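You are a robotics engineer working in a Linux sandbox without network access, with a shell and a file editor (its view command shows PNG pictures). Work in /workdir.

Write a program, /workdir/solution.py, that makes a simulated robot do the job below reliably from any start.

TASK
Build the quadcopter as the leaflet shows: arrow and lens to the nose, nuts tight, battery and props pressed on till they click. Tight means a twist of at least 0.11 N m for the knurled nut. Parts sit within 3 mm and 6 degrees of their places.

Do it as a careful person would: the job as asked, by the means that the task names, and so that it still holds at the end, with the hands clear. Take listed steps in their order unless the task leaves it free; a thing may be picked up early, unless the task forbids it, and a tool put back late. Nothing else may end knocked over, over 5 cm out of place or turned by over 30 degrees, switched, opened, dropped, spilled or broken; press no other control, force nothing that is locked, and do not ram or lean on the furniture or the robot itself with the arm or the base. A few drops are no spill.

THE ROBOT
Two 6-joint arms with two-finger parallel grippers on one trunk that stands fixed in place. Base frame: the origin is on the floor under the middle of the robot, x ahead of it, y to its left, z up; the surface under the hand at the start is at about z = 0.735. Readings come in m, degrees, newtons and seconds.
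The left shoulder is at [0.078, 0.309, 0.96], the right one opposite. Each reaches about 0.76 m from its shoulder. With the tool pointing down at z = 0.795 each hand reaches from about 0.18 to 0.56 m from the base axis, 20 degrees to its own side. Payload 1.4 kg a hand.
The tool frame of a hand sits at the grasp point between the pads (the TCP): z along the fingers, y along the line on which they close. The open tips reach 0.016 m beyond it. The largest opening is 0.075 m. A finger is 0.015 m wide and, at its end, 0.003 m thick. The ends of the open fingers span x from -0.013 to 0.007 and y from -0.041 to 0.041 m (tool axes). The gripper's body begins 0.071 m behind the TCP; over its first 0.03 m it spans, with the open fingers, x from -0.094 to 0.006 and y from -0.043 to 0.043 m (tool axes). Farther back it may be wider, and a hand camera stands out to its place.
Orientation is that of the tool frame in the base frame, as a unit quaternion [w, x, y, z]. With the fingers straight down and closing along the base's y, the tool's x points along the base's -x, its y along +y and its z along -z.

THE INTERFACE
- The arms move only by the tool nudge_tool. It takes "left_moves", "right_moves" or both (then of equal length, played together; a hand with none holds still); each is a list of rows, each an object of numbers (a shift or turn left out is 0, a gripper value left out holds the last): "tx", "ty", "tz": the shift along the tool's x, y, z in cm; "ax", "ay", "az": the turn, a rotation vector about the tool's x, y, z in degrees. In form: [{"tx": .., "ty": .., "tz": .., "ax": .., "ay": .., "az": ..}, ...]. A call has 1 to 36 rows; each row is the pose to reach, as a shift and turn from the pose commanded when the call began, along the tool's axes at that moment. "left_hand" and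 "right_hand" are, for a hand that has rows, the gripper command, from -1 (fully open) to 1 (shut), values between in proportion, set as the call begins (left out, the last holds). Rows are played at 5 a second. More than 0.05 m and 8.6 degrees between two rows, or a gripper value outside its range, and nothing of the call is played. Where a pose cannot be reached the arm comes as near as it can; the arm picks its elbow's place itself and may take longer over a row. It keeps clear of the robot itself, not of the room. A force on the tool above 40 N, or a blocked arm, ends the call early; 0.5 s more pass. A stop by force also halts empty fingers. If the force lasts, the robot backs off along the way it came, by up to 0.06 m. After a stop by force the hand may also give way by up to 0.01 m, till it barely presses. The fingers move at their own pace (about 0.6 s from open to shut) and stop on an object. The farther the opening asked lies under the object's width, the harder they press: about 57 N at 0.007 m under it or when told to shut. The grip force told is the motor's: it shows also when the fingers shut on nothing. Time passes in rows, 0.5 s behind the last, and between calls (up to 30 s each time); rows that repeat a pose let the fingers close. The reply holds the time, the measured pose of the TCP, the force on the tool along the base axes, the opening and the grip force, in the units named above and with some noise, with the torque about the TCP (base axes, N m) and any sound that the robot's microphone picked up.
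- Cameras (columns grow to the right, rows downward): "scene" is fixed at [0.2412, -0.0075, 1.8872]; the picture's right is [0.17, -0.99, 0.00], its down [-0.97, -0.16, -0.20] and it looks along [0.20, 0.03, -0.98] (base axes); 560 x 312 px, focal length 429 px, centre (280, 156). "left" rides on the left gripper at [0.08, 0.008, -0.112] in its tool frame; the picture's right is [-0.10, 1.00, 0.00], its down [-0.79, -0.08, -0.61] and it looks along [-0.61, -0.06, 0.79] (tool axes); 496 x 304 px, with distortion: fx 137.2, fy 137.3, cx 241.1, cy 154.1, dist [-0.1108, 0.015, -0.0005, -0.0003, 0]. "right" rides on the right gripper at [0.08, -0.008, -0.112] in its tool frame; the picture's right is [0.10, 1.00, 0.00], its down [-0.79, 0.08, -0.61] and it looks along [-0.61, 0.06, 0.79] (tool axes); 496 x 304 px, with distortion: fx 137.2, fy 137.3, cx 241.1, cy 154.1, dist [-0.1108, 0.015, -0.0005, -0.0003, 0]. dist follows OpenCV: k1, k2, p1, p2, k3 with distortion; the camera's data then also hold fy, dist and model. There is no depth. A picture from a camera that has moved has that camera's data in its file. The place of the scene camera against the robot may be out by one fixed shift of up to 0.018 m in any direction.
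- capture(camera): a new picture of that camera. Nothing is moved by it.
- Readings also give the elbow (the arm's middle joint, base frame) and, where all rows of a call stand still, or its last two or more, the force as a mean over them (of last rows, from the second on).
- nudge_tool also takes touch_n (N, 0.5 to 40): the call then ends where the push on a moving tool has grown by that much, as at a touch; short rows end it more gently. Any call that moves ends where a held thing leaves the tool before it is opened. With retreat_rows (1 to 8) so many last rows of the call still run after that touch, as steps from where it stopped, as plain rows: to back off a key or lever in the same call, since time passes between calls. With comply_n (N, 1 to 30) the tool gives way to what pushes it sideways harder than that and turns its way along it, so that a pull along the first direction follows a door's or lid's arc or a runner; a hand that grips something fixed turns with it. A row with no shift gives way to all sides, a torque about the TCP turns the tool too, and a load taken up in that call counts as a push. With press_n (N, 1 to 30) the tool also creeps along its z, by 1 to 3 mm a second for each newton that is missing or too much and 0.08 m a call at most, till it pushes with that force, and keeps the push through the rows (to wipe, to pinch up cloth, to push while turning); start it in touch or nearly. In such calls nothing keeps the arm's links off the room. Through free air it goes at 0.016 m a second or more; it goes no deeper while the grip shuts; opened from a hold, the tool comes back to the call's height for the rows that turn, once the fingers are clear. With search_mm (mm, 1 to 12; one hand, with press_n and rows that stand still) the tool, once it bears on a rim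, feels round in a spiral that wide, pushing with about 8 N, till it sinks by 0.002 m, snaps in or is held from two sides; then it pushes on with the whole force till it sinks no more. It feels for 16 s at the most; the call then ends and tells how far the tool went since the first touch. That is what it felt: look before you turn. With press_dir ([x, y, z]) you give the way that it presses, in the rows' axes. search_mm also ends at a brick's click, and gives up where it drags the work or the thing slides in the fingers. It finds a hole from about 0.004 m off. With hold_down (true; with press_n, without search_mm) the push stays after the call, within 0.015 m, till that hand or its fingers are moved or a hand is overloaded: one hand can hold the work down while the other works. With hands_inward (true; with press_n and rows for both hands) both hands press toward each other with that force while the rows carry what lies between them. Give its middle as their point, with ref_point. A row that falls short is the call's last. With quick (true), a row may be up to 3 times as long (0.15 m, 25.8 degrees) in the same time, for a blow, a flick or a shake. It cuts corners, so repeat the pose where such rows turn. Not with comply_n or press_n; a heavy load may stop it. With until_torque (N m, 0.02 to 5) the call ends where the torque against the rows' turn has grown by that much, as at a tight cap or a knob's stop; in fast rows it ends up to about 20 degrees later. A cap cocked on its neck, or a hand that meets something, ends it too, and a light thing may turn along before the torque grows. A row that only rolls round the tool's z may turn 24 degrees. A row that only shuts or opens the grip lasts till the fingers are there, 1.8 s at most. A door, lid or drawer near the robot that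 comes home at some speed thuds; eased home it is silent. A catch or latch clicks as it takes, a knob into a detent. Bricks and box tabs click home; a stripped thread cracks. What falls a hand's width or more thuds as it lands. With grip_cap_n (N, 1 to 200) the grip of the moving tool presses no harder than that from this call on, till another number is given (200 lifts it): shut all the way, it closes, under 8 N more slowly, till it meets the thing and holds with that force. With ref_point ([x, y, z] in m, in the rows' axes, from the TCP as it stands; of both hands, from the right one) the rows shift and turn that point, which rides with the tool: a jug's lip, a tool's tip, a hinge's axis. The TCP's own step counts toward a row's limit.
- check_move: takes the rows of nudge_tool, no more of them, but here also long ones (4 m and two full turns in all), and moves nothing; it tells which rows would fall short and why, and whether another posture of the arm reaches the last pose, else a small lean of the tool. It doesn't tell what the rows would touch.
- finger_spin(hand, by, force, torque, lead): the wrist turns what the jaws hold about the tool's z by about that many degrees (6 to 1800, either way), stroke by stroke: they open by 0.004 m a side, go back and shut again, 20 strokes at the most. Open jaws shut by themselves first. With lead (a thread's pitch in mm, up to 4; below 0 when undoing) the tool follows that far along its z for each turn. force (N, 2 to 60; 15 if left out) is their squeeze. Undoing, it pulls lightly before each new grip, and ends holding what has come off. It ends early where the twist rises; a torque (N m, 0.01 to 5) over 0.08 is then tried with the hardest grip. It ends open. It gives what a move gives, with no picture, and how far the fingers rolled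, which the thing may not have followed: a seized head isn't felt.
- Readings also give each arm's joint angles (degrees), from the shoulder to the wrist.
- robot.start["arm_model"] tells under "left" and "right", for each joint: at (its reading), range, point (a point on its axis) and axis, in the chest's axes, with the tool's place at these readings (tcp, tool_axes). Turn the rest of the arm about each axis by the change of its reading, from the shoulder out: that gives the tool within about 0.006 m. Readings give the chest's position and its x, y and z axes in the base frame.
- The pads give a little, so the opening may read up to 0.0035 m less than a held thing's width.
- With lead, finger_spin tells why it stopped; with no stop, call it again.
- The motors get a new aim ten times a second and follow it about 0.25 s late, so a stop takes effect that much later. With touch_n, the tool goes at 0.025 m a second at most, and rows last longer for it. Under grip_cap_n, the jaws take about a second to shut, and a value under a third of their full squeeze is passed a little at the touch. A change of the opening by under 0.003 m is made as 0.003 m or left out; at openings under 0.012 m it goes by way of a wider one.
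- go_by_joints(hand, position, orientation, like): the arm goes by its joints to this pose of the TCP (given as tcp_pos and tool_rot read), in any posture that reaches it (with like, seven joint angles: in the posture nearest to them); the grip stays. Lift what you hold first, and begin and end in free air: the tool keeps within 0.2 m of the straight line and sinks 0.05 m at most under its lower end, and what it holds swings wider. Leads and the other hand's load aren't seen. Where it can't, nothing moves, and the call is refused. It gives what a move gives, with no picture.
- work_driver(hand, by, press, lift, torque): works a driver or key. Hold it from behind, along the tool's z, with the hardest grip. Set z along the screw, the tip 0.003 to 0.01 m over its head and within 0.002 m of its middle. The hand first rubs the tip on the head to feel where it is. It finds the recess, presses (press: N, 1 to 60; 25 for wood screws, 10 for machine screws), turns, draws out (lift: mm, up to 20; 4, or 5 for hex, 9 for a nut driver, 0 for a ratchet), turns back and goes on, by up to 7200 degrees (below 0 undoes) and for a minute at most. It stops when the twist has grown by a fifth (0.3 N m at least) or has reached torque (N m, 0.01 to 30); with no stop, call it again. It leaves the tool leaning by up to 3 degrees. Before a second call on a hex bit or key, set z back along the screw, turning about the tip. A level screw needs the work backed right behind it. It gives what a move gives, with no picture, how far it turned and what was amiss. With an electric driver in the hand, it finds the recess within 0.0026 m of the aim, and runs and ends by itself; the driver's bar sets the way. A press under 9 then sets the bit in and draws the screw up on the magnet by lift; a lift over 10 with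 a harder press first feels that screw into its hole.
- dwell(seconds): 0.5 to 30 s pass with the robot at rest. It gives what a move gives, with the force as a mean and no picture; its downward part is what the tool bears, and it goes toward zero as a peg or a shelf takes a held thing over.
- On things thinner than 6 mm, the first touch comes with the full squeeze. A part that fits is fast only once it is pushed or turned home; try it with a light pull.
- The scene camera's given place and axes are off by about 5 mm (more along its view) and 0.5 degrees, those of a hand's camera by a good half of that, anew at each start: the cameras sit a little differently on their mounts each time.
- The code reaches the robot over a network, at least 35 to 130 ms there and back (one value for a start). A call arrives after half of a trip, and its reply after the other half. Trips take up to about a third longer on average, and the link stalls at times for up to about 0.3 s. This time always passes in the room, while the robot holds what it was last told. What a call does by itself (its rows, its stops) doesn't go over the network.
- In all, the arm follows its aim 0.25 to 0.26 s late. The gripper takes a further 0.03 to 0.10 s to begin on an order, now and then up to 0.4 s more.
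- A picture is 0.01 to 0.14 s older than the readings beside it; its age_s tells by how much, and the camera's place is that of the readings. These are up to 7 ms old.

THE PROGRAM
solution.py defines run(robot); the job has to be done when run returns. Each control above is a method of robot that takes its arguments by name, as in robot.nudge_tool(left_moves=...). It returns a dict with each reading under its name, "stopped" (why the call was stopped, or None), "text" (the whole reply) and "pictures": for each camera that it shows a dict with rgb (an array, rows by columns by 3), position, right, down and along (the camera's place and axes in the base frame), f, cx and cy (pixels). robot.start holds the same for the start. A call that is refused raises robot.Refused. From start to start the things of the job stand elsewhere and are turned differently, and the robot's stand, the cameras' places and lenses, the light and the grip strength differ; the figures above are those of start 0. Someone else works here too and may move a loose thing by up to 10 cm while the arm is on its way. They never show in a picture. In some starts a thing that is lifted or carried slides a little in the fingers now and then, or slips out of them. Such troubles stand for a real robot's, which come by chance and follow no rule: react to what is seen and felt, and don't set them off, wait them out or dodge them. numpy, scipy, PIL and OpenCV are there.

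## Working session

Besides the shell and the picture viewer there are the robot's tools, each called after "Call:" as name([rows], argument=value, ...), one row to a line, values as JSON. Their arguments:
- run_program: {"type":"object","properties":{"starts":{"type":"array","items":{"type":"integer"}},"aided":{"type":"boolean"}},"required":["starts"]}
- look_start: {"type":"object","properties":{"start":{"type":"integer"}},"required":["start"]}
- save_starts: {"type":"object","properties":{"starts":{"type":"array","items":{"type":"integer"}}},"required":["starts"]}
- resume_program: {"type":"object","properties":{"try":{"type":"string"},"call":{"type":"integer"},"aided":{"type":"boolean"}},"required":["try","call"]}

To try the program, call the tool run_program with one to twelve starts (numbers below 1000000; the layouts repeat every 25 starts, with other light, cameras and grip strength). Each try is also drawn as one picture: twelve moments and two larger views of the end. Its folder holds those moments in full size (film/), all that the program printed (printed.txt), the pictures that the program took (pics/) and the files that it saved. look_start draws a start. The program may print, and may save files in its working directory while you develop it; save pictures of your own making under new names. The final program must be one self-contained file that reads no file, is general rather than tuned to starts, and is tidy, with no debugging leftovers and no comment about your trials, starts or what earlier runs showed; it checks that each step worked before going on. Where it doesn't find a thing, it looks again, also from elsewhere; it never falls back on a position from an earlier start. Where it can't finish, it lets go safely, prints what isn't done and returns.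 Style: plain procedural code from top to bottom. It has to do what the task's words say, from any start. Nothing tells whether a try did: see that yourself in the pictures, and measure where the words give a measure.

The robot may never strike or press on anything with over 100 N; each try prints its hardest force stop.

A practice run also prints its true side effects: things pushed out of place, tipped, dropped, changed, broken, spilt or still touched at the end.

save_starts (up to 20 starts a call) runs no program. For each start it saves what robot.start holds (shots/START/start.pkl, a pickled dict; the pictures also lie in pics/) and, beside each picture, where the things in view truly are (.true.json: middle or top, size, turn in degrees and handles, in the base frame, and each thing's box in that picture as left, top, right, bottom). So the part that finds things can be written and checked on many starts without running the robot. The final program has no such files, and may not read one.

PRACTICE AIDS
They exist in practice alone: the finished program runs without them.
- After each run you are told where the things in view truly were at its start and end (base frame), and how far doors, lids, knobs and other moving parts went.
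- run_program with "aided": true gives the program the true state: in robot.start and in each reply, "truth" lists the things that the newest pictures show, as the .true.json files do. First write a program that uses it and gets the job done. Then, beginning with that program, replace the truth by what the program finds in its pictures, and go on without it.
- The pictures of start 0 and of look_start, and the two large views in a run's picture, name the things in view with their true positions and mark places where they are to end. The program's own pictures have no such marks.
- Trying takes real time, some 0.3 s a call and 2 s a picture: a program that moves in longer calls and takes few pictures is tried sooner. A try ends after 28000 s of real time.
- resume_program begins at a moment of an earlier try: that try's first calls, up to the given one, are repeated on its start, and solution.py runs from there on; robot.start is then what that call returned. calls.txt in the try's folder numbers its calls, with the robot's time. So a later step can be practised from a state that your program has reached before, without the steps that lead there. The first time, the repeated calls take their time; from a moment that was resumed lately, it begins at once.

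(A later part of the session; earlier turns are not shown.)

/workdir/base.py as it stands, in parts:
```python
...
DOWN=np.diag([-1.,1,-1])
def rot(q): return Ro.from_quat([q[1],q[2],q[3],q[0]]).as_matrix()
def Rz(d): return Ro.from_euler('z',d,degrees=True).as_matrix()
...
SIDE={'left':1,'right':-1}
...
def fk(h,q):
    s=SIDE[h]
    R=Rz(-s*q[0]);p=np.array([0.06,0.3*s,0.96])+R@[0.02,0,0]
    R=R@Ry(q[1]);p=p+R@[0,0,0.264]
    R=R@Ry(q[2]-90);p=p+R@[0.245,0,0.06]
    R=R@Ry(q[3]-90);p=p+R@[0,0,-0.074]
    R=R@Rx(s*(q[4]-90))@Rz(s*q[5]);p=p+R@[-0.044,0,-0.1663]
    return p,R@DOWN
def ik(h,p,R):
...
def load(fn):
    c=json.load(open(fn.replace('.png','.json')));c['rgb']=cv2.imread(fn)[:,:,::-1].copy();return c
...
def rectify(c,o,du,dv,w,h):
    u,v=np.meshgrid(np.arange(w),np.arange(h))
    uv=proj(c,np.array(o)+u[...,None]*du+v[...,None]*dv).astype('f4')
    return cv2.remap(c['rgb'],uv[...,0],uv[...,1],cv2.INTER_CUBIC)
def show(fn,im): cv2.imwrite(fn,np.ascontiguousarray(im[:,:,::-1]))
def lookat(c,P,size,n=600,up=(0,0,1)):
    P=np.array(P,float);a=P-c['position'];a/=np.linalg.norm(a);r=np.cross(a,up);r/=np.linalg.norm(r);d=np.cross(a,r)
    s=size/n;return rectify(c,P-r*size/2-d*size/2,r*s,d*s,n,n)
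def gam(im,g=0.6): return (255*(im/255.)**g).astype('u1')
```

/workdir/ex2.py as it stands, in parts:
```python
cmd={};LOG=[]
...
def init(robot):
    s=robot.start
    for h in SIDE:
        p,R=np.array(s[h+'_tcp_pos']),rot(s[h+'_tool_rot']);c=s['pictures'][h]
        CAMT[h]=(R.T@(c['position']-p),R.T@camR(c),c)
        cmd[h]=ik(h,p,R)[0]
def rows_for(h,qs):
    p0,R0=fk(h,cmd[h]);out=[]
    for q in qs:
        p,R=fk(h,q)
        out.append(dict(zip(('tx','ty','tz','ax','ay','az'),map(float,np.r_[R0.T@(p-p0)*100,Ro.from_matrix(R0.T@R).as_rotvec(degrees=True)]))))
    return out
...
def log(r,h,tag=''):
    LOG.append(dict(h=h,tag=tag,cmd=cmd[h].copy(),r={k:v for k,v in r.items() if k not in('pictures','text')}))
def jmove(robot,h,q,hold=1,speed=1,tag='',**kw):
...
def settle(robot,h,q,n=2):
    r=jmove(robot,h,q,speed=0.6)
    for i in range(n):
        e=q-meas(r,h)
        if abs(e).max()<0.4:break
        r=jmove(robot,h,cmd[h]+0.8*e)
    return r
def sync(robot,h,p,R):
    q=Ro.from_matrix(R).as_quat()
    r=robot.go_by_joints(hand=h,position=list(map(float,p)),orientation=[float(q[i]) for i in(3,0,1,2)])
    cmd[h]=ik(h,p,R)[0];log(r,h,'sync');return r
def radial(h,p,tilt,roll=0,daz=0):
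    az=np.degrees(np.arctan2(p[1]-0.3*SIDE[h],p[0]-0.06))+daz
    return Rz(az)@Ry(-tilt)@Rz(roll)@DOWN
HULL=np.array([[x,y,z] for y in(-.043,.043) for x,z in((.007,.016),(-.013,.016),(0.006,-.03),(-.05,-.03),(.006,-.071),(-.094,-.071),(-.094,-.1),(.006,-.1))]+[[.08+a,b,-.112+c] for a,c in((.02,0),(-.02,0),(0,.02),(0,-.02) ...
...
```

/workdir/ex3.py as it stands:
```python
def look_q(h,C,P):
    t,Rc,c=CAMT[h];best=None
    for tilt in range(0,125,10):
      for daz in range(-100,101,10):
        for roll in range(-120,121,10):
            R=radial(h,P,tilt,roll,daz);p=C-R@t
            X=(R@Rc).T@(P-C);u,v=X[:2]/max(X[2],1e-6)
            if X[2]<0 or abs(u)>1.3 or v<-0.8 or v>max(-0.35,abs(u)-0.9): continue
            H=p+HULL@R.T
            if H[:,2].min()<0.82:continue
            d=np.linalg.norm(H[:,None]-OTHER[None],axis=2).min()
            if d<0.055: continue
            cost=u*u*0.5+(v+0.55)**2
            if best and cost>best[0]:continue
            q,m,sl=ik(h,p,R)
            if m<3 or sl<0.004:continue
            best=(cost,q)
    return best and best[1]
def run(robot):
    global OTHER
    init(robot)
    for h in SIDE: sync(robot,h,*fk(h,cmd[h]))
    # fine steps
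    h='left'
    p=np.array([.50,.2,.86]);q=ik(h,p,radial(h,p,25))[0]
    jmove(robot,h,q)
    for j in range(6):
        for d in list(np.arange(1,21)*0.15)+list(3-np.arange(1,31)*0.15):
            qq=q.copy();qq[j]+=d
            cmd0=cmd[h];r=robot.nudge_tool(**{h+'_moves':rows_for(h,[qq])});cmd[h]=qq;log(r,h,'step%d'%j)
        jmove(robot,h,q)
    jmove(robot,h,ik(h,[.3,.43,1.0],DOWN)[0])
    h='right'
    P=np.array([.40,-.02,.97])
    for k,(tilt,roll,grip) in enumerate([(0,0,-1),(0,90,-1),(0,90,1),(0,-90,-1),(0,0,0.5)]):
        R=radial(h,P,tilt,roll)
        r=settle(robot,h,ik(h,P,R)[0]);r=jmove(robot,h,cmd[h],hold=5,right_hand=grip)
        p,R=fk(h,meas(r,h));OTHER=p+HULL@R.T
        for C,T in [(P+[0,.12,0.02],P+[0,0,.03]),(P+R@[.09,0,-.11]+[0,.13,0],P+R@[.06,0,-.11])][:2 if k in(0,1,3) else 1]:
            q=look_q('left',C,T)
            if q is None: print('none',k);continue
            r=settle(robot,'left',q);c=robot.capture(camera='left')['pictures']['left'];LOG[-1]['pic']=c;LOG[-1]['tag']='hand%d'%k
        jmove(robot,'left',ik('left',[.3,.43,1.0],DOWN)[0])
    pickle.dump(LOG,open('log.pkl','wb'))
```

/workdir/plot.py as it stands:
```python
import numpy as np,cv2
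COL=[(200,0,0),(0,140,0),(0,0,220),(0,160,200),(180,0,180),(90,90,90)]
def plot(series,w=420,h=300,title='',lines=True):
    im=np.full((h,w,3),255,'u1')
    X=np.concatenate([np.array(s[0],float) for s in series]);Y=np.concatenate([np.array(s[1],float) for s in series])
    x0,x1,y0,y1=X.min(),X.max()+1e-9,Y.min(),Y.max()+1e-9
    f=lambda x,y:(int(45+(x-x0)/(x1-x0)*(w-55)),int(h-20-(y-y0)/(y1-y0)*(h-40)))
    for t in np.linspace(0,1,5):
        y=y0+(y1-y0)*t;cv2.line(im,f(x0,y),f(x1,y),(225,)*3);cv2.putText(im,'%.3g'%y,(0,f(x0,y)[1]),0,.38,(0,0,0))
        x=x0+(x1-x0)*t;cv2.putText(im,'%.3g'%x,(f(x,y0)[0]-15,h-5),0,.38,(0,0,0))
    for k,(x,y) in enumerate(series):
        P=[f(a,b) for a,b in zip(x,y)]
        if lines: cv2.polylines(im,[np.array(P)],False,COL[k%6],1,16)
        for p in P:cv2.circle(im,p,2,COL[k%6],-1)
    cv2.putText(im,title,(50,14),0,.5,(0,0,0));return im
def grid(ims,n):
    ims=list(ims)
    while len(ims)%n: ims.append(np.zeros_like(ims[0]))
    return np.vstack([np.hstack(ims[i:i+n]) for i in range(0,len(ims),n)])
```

```bash
cd /workdir; cat > t.py <<'E'
from gridloc import *
L=pickle.load(open('runs/007_start28/log.pkl','rb'))
def meas(r,h): return ik(h,r[h+'_tcp_pos'],rot(r[h+'_tool_rot']))[0]
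for e in L[305:]:
    print(e['h'],e['tag'],e['cmd'].round(0),(meas(e['r'],e['h'])-e['cmd']).round(1),e['r'][e['h']+'_tcp_pos'])
E
python3 t.py | head -40; sed -n 310,330p runs/007_start28/calls.txt | cut -c1-250
```

```text
left step5 [13. 31. 94. 30. 90. -1.] [-0.1  0.   0.3 -0.3 -0.5  0.7] [0.4997, 0.2, 0.8586]
left step5 [13. 31. 94. 30. 90. -1.] [-0.2  0.   0.3 -0.3 -0.5  0.8] [0.4998, 0.2004, 0.8586]
left step5 [13. 31. 94. 30. 90. -1.] [-0.1  0.   0.3 -0.3 -0.4  0.7] [0.4998, 0.2002, 0.8586]
left  [13. 31. 94. 30. 90.  0.] [-0.1  0.1  0.3 -0.3 -0.4 -0.6] [0.4998, 0.2004, 0.8586]
left  [-25.   9.  90.  81.  90. -25.] [ 0.1  0.9  0.8 -0.5  0.   0.7] [0.3001, 0.4289, 0.9928]
right  [ 39.  62.  14. 105.  90.  -0.] [ -3.5 -24.7  41.2 -17.7   0.1  19.2] [0.3668, -0.0601, 0.9816]
right  [ 42.  81. -19. 119.  90. -15.] [ -2.9 -43.6  81.8 -38.5   0.2  19.5] [0.3569, -0.0521, 0.943]
right  [ 42. 101. -58. 138.  90. -19.] [  0.4 -76.4 151.8 -74.    0.2  22.1] [0.2943, -0.0801, 0.9019]
right  [ 42. 101. -58. 138.  90. -19.] [  0.4 -76.5 151.9 -74.4   0.2  22.1] [0.2955, -0.079, 0.9018]
left  [ 19.  31.  98. -40.  16.  50.] [-0.6 -1.3 -0.8  2.4  1.5 -1.4] [0.4562, -0.0105, 1.058]
left  [ 20.  32.  99. -41.  15.  51.] [-1.1 -2.2 -1.6  3.6  2.1 -2.1] [0.4554, -0.0104, 1.0594]
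left hand0 [ 20.  33. 100. -43.  14.  52.] [-1.6 -3.1 -2.4  4.9  2.9 -3. ] [0.4554, -0.0105, 1.0593]
left  [ 24.  30. 111. -68.  35. 115.] [-1.6 -0.4 -2.3  4.7  1.2 -3.3] [0.4487, -0.0334, 1.1012]
left  [ 25.  30. 113. -72.  34. 117.] [-2.4 -0.9 -3.2  7.4  2.2 -4.9] [0.4435, -0.0356, 1.0995]
left hand0 [ 26.  30. 114. -75.  33. 119.] [-3.2 -1.3 -4.3  9.9  3.2 -6.6] [0.4433, -0.0355, 1.1]
left  [-25.   9.  90.  81.  90. -25.] [-2.3 -5.6  2.5  1.  -0.9  5.8] [0.2801, 0.4247, 1.0146]
right  [ 45.  42.  50.  89.  90. -84.] [-4.1 -2.6  2.7 -1.5  0.  46.1] [0.383, -0.0542, 0.9764]
right  [  48.   44.   47.   90.   90. -121.] [-7.  -3.5  3.3 -2.2  0.2 70.2] [0.3939, -0.0511, 0.975]
right  [  51.   45.   46.   91.   90. -148.] [-9.9 -3.6  2.9 -2.7  0.  88.6] [0.4024, -0.0478, 0.9731]
right  [  51.   45.   46.   91.   90. -148.] [-9.9 -3.8  3.2 -2.9  0.1 87.9] [0.4029, -0.0475, 0.9733]
left  [-25.   9.  90.  81.  90. -25.] [-2.4 -5.5  2.2  1.3 -0.9  5.3] [0.2794, 0.4254, 1.0156]
right  [ 45.  42.  50.  89.  90. -84.] [ -2.4 -11.8  19.   -6.8   1.2  94. ] [0.3203, -0.0539, 0.9707]
right  [  47.   51.   34.   94.   89. -159.] [ -7.1 -20.2  31.8 -12.8   2.5  90.3] [0.3941, -0.0789, 0.9753]
right  [  51.   60.   21.  100.   88. -172.] [-12.8 -20.1  33.4 -18.1   3.4  84.8] [0.4433, -0.0561, 0.9648]
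right  [  51.   60.   21.  100.   88. -172.] [-12.8 -19.9  33.  -17.8   3.2  84. ] [0.4436, -0.0559, 0.9647]
left  [-25.   9.  90.  81.  90. -25.] [-2.5 -5.7  2.1  1.3 -0.8  5.2] [0.2794, 0.426, 1.0168]
right  [34. 42. 50. 89. 90. 84.] [  7.8 -25.4  38.4 -13.5   1.1  32.8] [0.3122, -0.0278, 0.9693]
right  [28. 62. 19. 99. 89. 58.] [  3.2 -45.2  72.3 -30.4   1.5  30. ] [0.347, -0.0803, 0.9522]
right  [ 30.  82. -14. 115.  89.  55.] [  3.5 -61.5 109.2 -50.9   0.6  29.8] [0.3337, -0.0642, 0.9171]
right  [ 30.  82. -14. 115.  89.  55.] [  3.5 -61.5 109.3 -51.3   0.5  29.7] [0.3341, -0.0634, 0.9161]
left  [ 20.  27. 102. -38.  16.  40.] [-3.3 -3.6 -4.7 10.   5.3 -5.8] [0.4714, 0.0082, 1.092]
left  [ 22.  30. 105. -46.  12.  45.] [-3.3 -3.8 -4.7 12.8  5.  -8.2] [0.444, -0.0089, 1.0596]
left hand3 [ 23.  30. 106. -50.  12.  48.] [-3.5 -4.4 -5.1 14.9  4.9 -9.8] [0.4399, -0.0111, 1.0598]
left  [ 10.  24. 112. -46.   8. 100.] [-2.6 -2.7 -3.2 10.3  5.2 -7.4] [0.4451, 0.077, 1.0924]
left  [ 12.  26. 114. -54.   3. 106.] [ -3.1  -4.6  -4.5  17.4   5.3 -12.3] [0.4251, 0.0693, 1.0879]
left hand3 [ 13.  28. 116. -61.   3. 111.] [ -3.2  -6.4  -4.8  25.6   5.3 -18.1] [0.4168, 0.0658, 1.0791]
left  [-25.   9.  90.  81.  90. -25.] [-2.6 -5.8  2.7  0.9 -0.9  5.5] [0.279, 0.4254, 1.0148]
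right  [ 39.  62.  14. 105.  90.  -0.] [  5.1 -35.4  60.3 -27.    0.6  31.7] [0.3017, -0.0321, 0.9701]
right  [ 35.  90. -34. 126.  89. -25.] [  7.2 -68.3 129.9 -62.1   1.   33.3] [0.2883, -0.0835, 0.9079]
right  [  33.  122. -100.  159.   89.  -32.] [  18.7 -114.5  225.3 -111.3    1.1   45.2] [0.1957, -0.1133, 0.8583]
310 269.8 s nudge_tool
311 271.5 s nudge_tool
312 272.9 s nudge_tool
313 274.4 s nudge_tool
314 276.2 s nudge_tool
315 280.9 s nudge_tool
316 284.0 s nudge_tool
317 284.8 s nudge_tool
318 285.7 s nudge_tool
319 285.8 s capture
320 289.7 s nudge_tool
321 290.6 s nudge_tool
322 291.4 s nudge_tool
323 291.5 s capture
324 295.8 s nudge_tool
325 297.4 s nudge_tool
326 300.3 s nudge_tool
327 301.6 s nudge_tool
328 302.7 s nudge_tool
329 304.5 s nudge_tool
330 306.3 s nudge_tool
```

```bash
cd /workdir; sed -i "s/if k not in('pictures','text')/if k not in('pictures',)/" ex2.py; python3 - <<'E'
s=open('ex3.py').read()
s=s[:s.index('def run')]+'''
def run(robot):
    global OTHER
    init(robot)
    for h in SIDE: sync(robot,h,*fk(h,cmd[h]))
    h='left';rs=np.random.RandomState(0)
    p=np.array([.55,.15,.86]);q=ik(h,p,radial(h,p,30))[0]
    jmove(robot,h,q)
    for d,n,hold in [(3,1,0),(3,1,2),(3,4,2),(3,10,2),(1.8,1,2)]:
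        for sg in (1,-1):
            for k in range(6):
                s=sg*np.array([1,1,-1,1,-1,1.])
                t=q+rs.uniform(-.5,.5,6)
                a=t-s*d*np.array([.6,1.3,1,1,1,1])
                r=robot.nudge_tool(**{h+'_moves':rows_for(h,[(cmd[h]+a)/2,a,a])});cmd[h]=a
                r=robot.nudge_tool(**{h+'_moves':rows_for(h,[a+(t-a)*(i+1)/n for i in range(n)]+[t]*hold)});cmd[h]=t;log(r,h,'rep %g %d %d %d'%(d,n,hold,sg))
    jmove(robot,h,ik(h,[.3,.43,1.0],DOWN)[0])
    h='right'
    P=np.array([.40,-.12,.88])
    for k,(roll,grip) in enumerate([(0,-1),(0,1),(90,-1),(-90,0)]):
        R=radial(h,P,10,roll);q,m,sl=ik(h,P,R);print(m,sl)
        r=settle(robot,h,q);r=jmove(robot,h,cmd[h],hold=5,right_hand=grip)
        p,R=fk(h,meas(r,h));OTHER=p+HULL@R.T
        for C,T in [(P+[-.04,.13,0.02],P+[0,0,.02]),(P+R@[.08,0,-.11]+[-0.03,.14,0],P+R@[.05,0,-.09])][:2 if k in(0,2) else 1]:
            q=look_q('left',C,T)
            if q is None: print('none',k);continue
            r=settle(robot,'left',q);c=robot.capture(camera='left')['pictures']['left'];LOG[-1]['pic']=c;LOG[-1]['tag']='hand%d'%k
        sync(robot,'left',[.3,.43,1.0],DOWN)
    h='left';p=np.array([.42,.1,.83]);jmove(robot,h,ik(h,p,radial(h,p,10))[0])
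    for g in (-1,-.5,0,.5,1):
        r=jmove(robot,h,cmd[h],hold=5,left_hand=g);LOG[-1]['pic']=robot.capture(camera=h)['pictures'][h];LOG[-1]['tag']='own'
    jmove(robot,h,ik(h,[.3,.43,1.0],DOWN)[0])
    r=robot.nudge_tool(left_moves=[dict(tz=-3.*i) for i in range(1,8)]);print(r['text'],r['stopped'])
    pickle.dump(LOG,open('log.pkl','wb'))
'''
s=s.replace("if H[:,2].min()<0.82","if H[:,2].min()<0.81").replace("d<0.055","d<0.075")
open('ex3.py','w').write(s)
E
cat base.py ex2.py ex3.py > solution.py
```

```text
(no output)
```

Call:
run_program(starts=[28])

```text
start 28: the program ran to its end; ended at 240 s after 156 calls; force stops 0; side effects: none; picture: runs/008_start28/film.png
truly, at the start (base frame, m): motor arm middle [0.373, 0.47, 0.762], turned -96.0 degrees; motor arm middle [0.458, 0.55, 0.762], turned -82.0 degrees; motor arm middle [0.529, 0.405, 0.762], turned 90.0 degrees; motor arm middle [0.622, 0.536, 0.761], turned 169.0 degrees; arm clamp plate middle [0.435, 0.28, 0.757], turned -90.0 degrees; motor driver board middle [0.485, 0.19, 0.753], turned 149.0 degrees; autopilot board middle [0.605, 0.289, 0.756], turned 118.0 degrees; nose camera middle [0.591, 0.459, 0.758], turned 74.0 degrees; top deck middle [0.593, -0.105, 0.766], turned 168.0 degrees; knurled nut middle [0.449, -0.368, 0.753], turned -106.0 degrees; knurled nut middle [0.439, -0.093, 0.753], turned -116.0 degrees; clip-in battery middle [0.613, -0.238, 0.761], turned 152.0 degrees; orange push-on prop middle [0.4, -0.275, 0.757], turned -90.0 degrees; green push-on prop middle [0.497, -0.297, 0.754], turned 83.0 degrees; orange push-on prop middle [0.538, -0.275, 0.757], turned -90.0 degrees; green push-on prop middle [0.43, 0.003, 0.754], turned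 -41.0 degrees
truly, at the end (base frame, m): motor arm middle [0.458, 0.55, 0.762], turned -82.0 degrees; motor arm middle [0.529, 0.405, 0.762], turned 90.0 degrees; motor arm middle [0.622, 0.536, 0.761], turned 169.0 degrees; arm clamp plate middle [0.435, 0.28, 0.757], turned -90.0 degrees; motor driver board middle [0.485, 0.19, 0.753], turned 149.0 degrees; autopilot board middle [0.605, 0.289, 0.756], turned 118.0 degrees; nose camera middle [0.591, 0.459, 0.758], turned 74.0 degrees; top deck middle [0.593, -0.105, 0.766], turned 168.0 degrees; knurled nut middle [0.449, -0.368, 0.753], turned -106.0 degrees; knurled nut middle [0.446, 0.108, 0.753], turned -73.0 degrees; knurled nut middle [0.439, -0.093, 0.753], turned -116.0 degrees; knurled nut middle [0.56, -0.017, 0.753], turned -123.0 degrees; clip-in battery middle [0.613, -0.238, 0.761], turned 152.0 degrees; orange push-on prop middle [0.4, -0.275, 0.757], turned -90.0 degrees; green push-on prop middle [0.497, -0.297, 0.754], turned 83.0 degrees; orange push-on prop middle [0.538, -0.275, 0.757], turned -90.0 degrees
37.62404167018906 0.1147735172618835
none 0
none 0
37.62404167018906 0.1147735172618835
none 1
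34.94306319218991 0.15474359733598908
none 2
none 2
34.94306319218991 0.15474359733598908
none 3
time_s: 239.7
left_tcp_pos: [0.3029, 0.4298, 1.0273]
left_tool_rot: [-0.002, -0.002, 1.0, 0.004]
left_wrist_force: [-0.9, 0.0, -1.4]
left_ft_torque: [-0.01, -0.02, 0.03]
left_opening: 0.0
left_grip_force: 38.6
left_joint angles: [-24.1, 10.3, 0.0, 82.6, 87.1, 90.6, -23.9]
left_elbow: [0.121, 0.3269, 1.2199]
left hand out of reach, approached as far as the arm can: row 2 (row 2: joint 4 at its end (1 is at the shoulder); short by 0.03 m and 0.0 degrees)
right_tcp_pos: [0.4007, -0.12, 0.8795]
right_tool_rot: [0.044, 0.516, 0.852, 0.075]
right_wrist_force: [-0.7, 0.6, 0.6]
right_ft_torque: [-0.03, 0.0, 0.01]
right_opening: 0.0379
right_grip_force: 0.1
right_joint angles: [20.8, 20.3, 0.0, 104.8, 45.0, 88.7, 83.3]
right_elbow: [0.1639, -0.2601, 1.2079]
left joints allow a turn about the tool's z of: [90.0, -150.0]
chest position: [-0.0002, 0.0001, 0.96]
chest axes: [[1.0, 0.0, 0.0], [0.0, 1.0, 0.0], [0.0, 0.0, 1.0]] None
```

```bash
cd /workdir; cat > t.py <<'E'
from gridloc import *
from plot import *
L=pickle.load(open('runs/008_start28/log.pkl','rb'))
def meas(r,h): return np.array(r[h+'_joint angles'])[[0,1,3,4,5,6]]
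np.set_printoptions(precision=2)
for t in dict.fromkeys(e['tag'] for e in L if e['tag'][:3]=='rep'):
    E=[e for e in L if e['tag']==t];d=np.array([meas(e['r'],'left')-e['cmd'] for e in E]);dp=np.array([e['r']['left_tcp_pos']-fk('left',e['cmd'])[0] for e in E])*1e3
    print(t,d.mean(0),d.std(0),dp.mean(0),dp.std(0))
P=[e for e in L if 'pic' in e];print([e['r']['left_opening'] for e in P],[e['r']['left_grip_force'] for e in P])
show('v/a.png',grid([cv2.resize(gam(e['pic']['rgb'][90:304,120:360],.5),None,fx=2.7,fy=2.7,interpolation=cv2.INTER_CUBIC) for e in P],3))
E
python3 t.py
```

```text
rep 3 1 0 1 [-0.29 -1.64  1.37 -1.24  1.03 -0.87] [0.11 0.24 0.28 0.11 0.11 0.13] [2.37 5.81 8.37] [0.79 0.98 1.07]
rep 3 1 0 -1 [ 0.34  1.71 -0.5   1.31 -0.72  0.93] [0.17 0.2  0.21 0.24 0.23 0.11] [ -7.26  -4.03 -13.59] [0.68 1.27 1.15]
rep 3 1 2 1 [-0.3  -1.46  1.41 -1.09  0.57 -0.56] [0.1  0.12 0.24 0.1  0.05 0.1 ] [0.84 4.52 6.07] [0.89 0.8  0.65]
rep 3 1 2 -1 [ 0.22  1.78 -0.7   0.87 -0.56  0.64] [0.07 0.23 0.31 0.17 0.07 0.09] [ -4.13  -2.83 -12.72] [0.87 0.34 0.99]
rep 3 4 2 1 [-0.37 -1.46  1.29 -0.89  0.59 -0.59] [0.06 0.1  0.09 0.07 0.08 0.03] [0.94 5.47 6.39] [0.24 0.41 0.76]
rep 3 4 2 -1 [ 0.2   1.71 -0.56  0.84 -0.62  0.56] [0.03 0.23 0.38 0.3  0.09 0.09] [ -4.57  -2.91 -12.72] [0.81 0.45 0.72]
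rep 3 10 2 1 [-0.35 -1.36  1.21 -0.81  0.67 -0.61] [0.06 0.11 0.28 0.27 0.11 0.15] [0.7  5.48 5.93] [0.57 0.46 0.87]
rep 3 10 2 -1 [ 0.21  1.64 -0.4   0.66 -0.84  0.4 ] [0.05 0.15 0.32 0.29 0.05 0.08] [ -4.74  -3.53 -12.72] [0.34 0.31 0.5 ]
rep 1.8 1 2 1 [-0.37 -0.62  1.43 -1.16  0.59 -0.6 ] [0.07 0.29 0.26 0.24 0.15 0.09] [-0.14  5.73 -0.8 ] [0.72 0.51 1.72]
rep 1.8 1 2 -1 [ 0.42  0.84 -0.07  0.55 -0.56  0.6 ] [0.05 0.23 0.16 0.17 0.08 0.11] [-4.94 -4.42 -7.71] [0.6  0.53 1.74]
[0.0749, 0.0559, 0.0379, 0.019, 0.0] [0.1, 0.1, 0.1, 0.1, 38.6]
```

View /workdir/v/a.png

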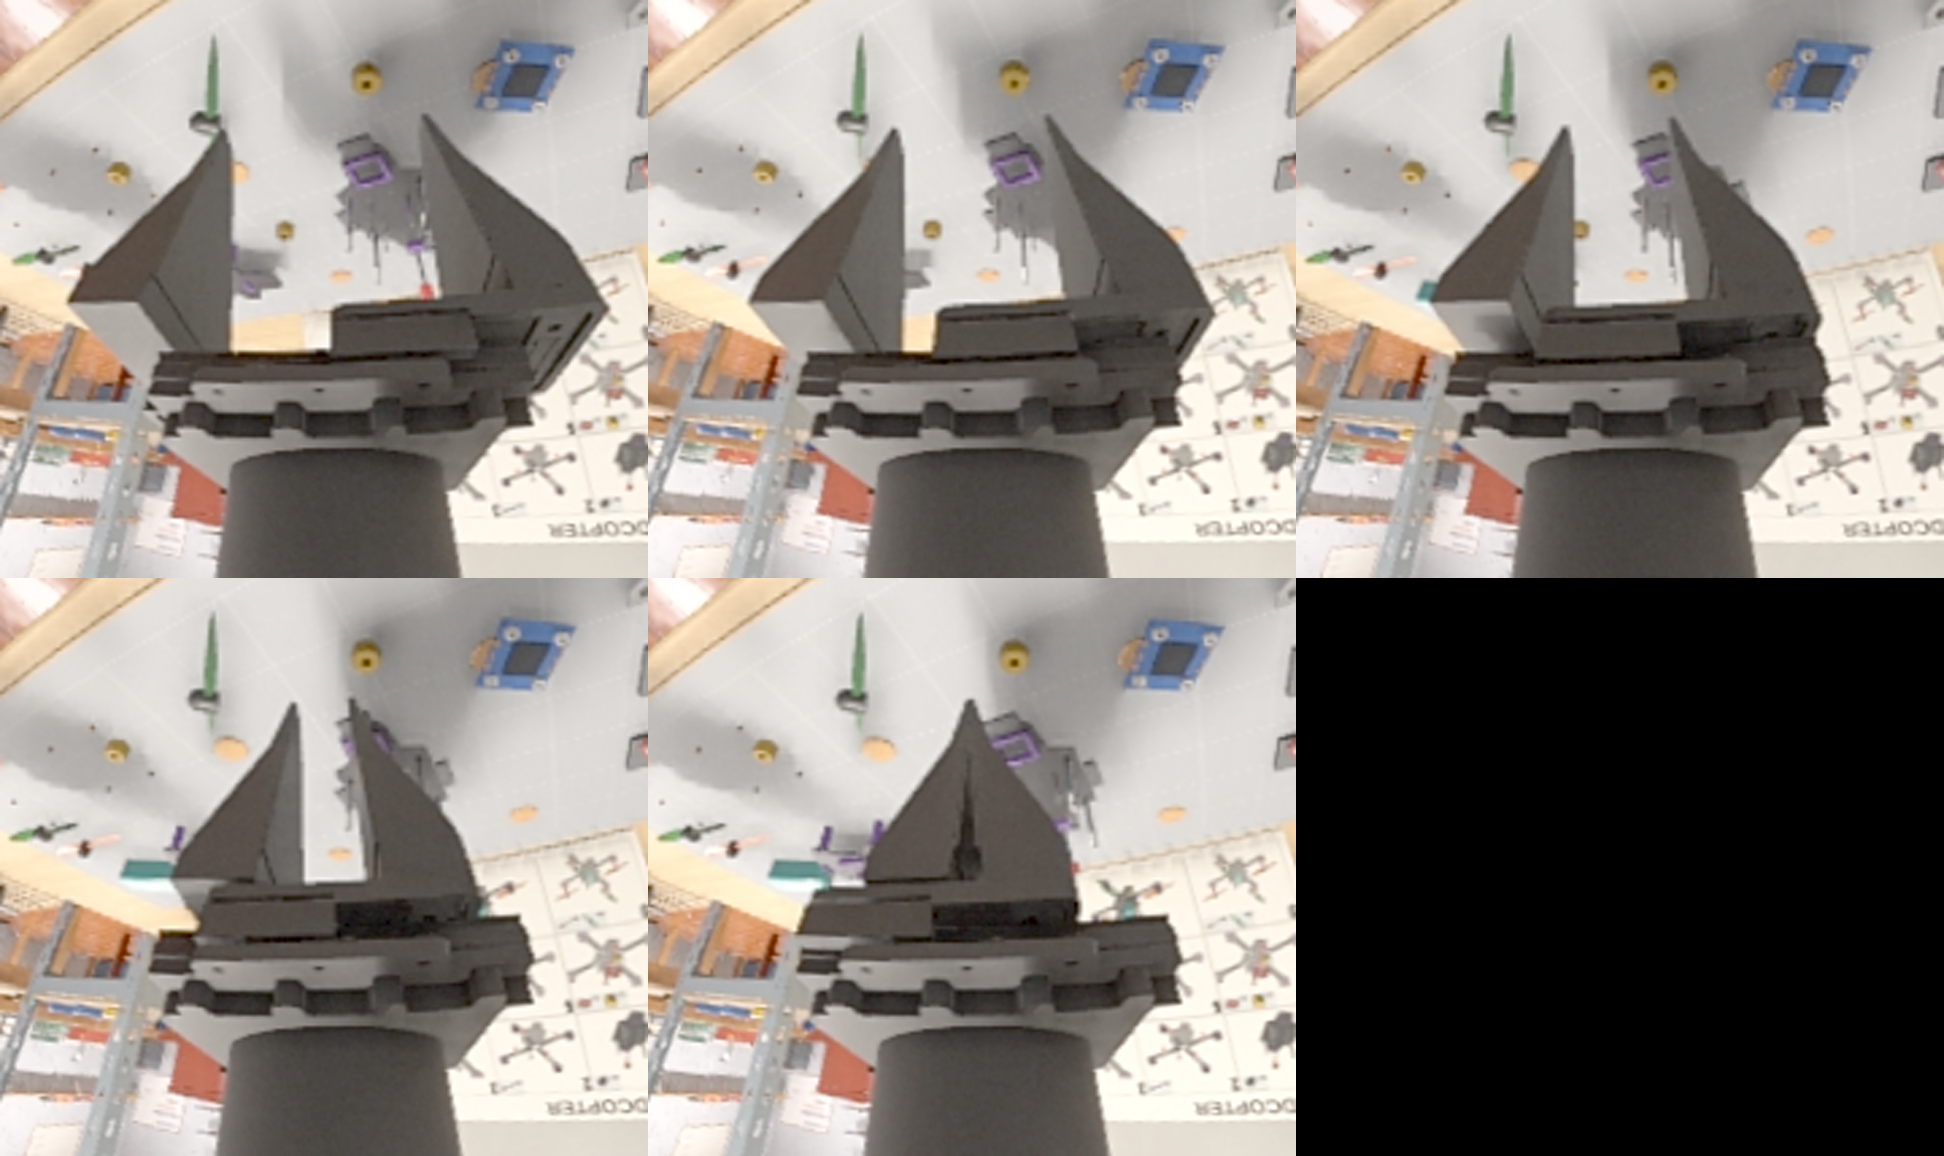

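```bash
cd /workdir
cat > look.py <<'E'
from gridloc import *
from plot import grid
S=pickle.load(open('survey28.pkl','rb'))
def top(c,P,size,n=480,yaw=0,g=.6,tick=.01):
    R=Rz(yaw);s=size/n;du=-R[:,1]*s;dv=-R[:,0]*s
    im=gam(rectify(c,np.array(P)-du*n/2-dv*n/2,du,dv,n,n),g).copy()
    for i in np.arange(-20,21):
        for j in np.arange(-20,21):
            cv2.circle(im,(int(round(n/2+i*tick/s)),int(round(n/2+j*tick/s))),2 if i*j==0 else 1,(255,0,0) if i*j==0 else (0,160,255),-1)
    return im
E
cat > t.py <<'E'
from look import *
L=pickle.load(open('runs/008_start28/log.pkl','rb'))
show('v/a.png',grid([top(S[i]['true'],[.577,.08,.750],.2,640) for i in (26,27,29,30,31,33)],3))
E
python3 t.py
```

```text
(no output)
```

View /workdir/v/a.png

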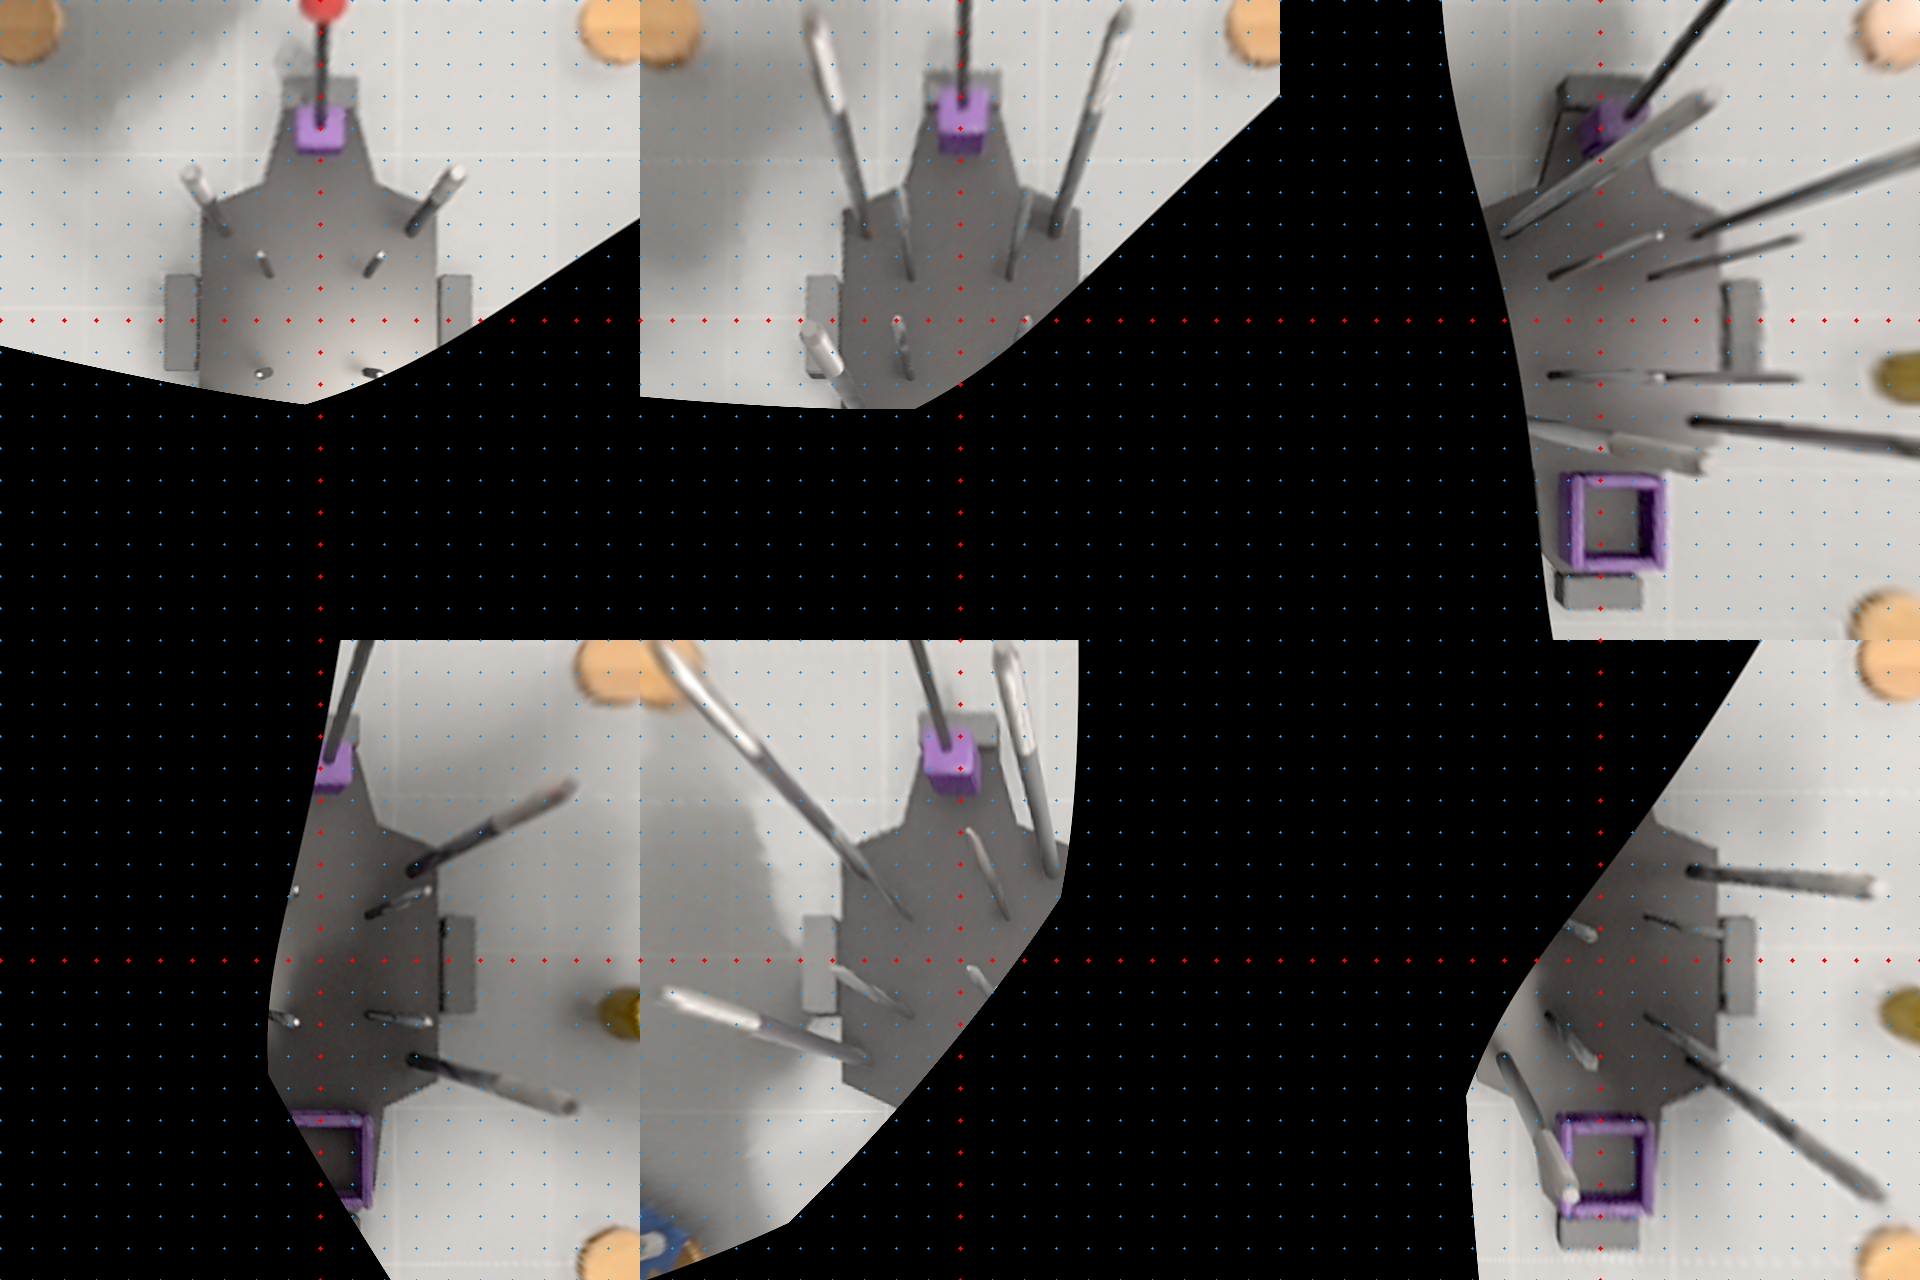

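```bash
cd /workdir; cat > t.py <<'E'
from look import *
ims=[top(S[36]['true'],[.529,.405,.752],.16,480,90),lookat(S[37]['true'],[.529,.405,.76],.16,480),lookat(S[38]['true'],[.529,.365,.762],.07,480),lookat(S[39]['true'],[.529,.44,.755],.08,480),
top(S[34]['true'],[.435,.28,.759],.1,480),top(S[13]['true'],[.435,.28,.759],.1,480),lookat(S[34]['true'],[.435,.28,.757],.1,480),lookat(S[40]['true'],[.605,.289,.756],.07,480),
lookat(S[41]['true'],[.485,.19,.753],.07,480),top(S[41]['true'],[.485,.19,.755],.07,480,149),lookat(S[42]['true'],[.591,.459,.758],.05,480),lookat(S[43]['true'],[.591,.459,.758],.05,480)]
show('v/a.png',grid(ims,4))
E
python3 t.py
```

```text
(no output)
```

View /workdir/v/a.png

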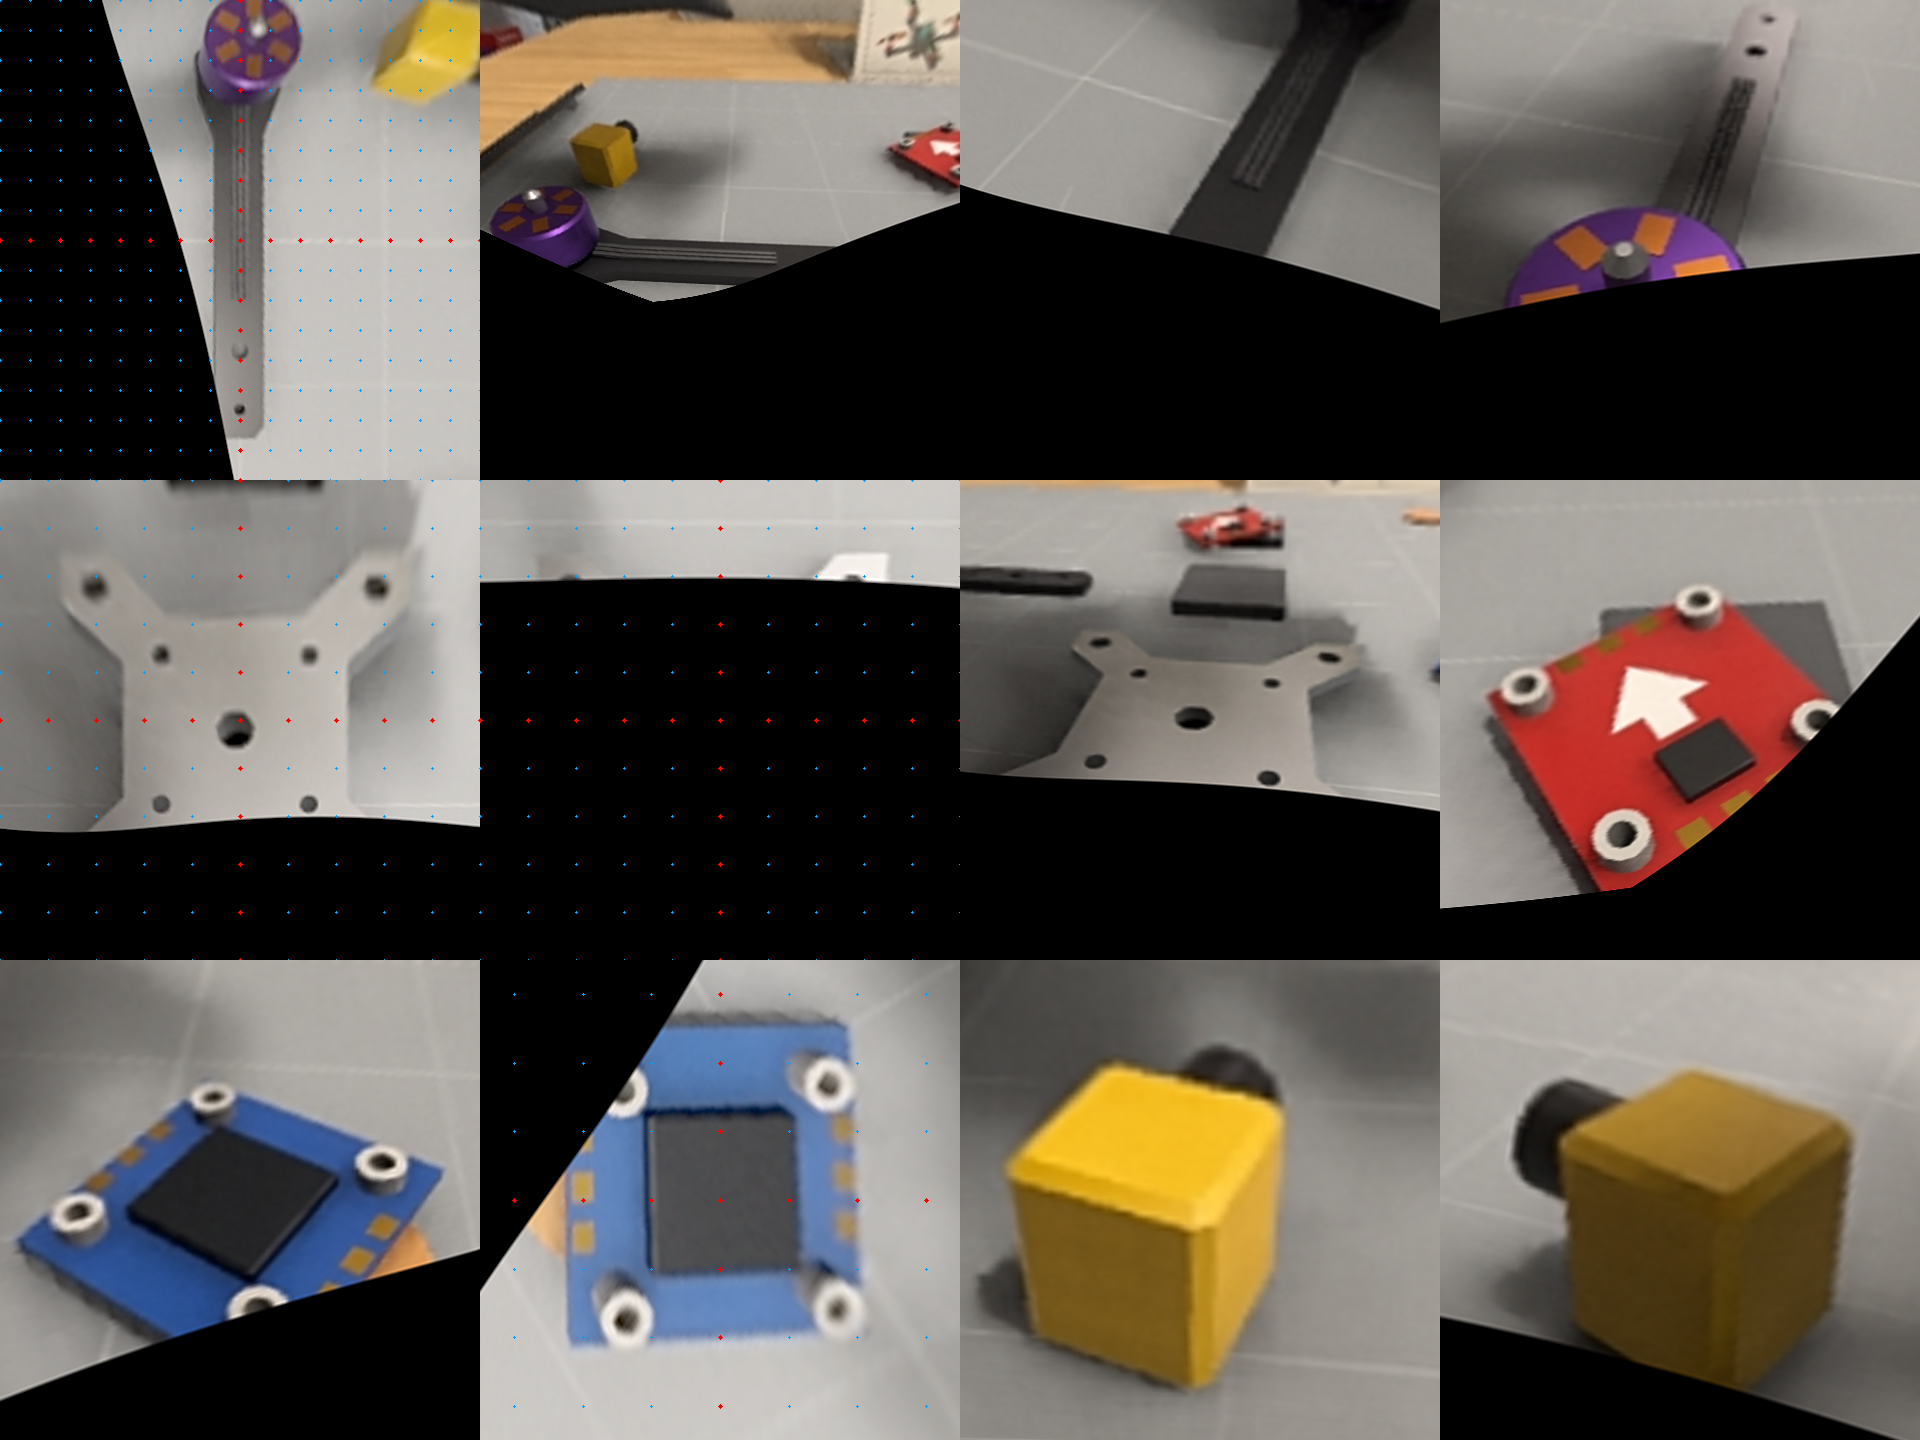

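```bash
cd /workdir; cat > t.py <<'E'
from look import *
D=[.593,-.105,.775]
ims=[top(S[44]['true'],D,.14,480,168),top(S[48]['true'],D,.14,480,168),lookat(S[45]['true'],[.593,-.105,.765],.13,480),lookat(S[46]['true'],[.593,-.105,.765],.13,480),
lookat(S[47]['true'],[.593,-.105,.765],.11,480),lookat(S[49]['true'],[.593,-.105,.765],.13,480),lookat(S[51]['true'],[.613,-.238,.761],.1,480),lookat(S[52]['true'],[.613,-.238,.761],.1,480),
lookat(S[53]['true'],[.497,-.297,.754],.13,480),lookat(S[54]['true'],[.4,-.275,.757],.13,480),lookat(S[55]['true'],[.4,-.275,.757],.06,480),lookat(S[56]['true'],[.449,-.368,.753],.04,480)]
show('v/a.png',grid(ims,4))
E
python3 t.py
```

```text
(no output)
```

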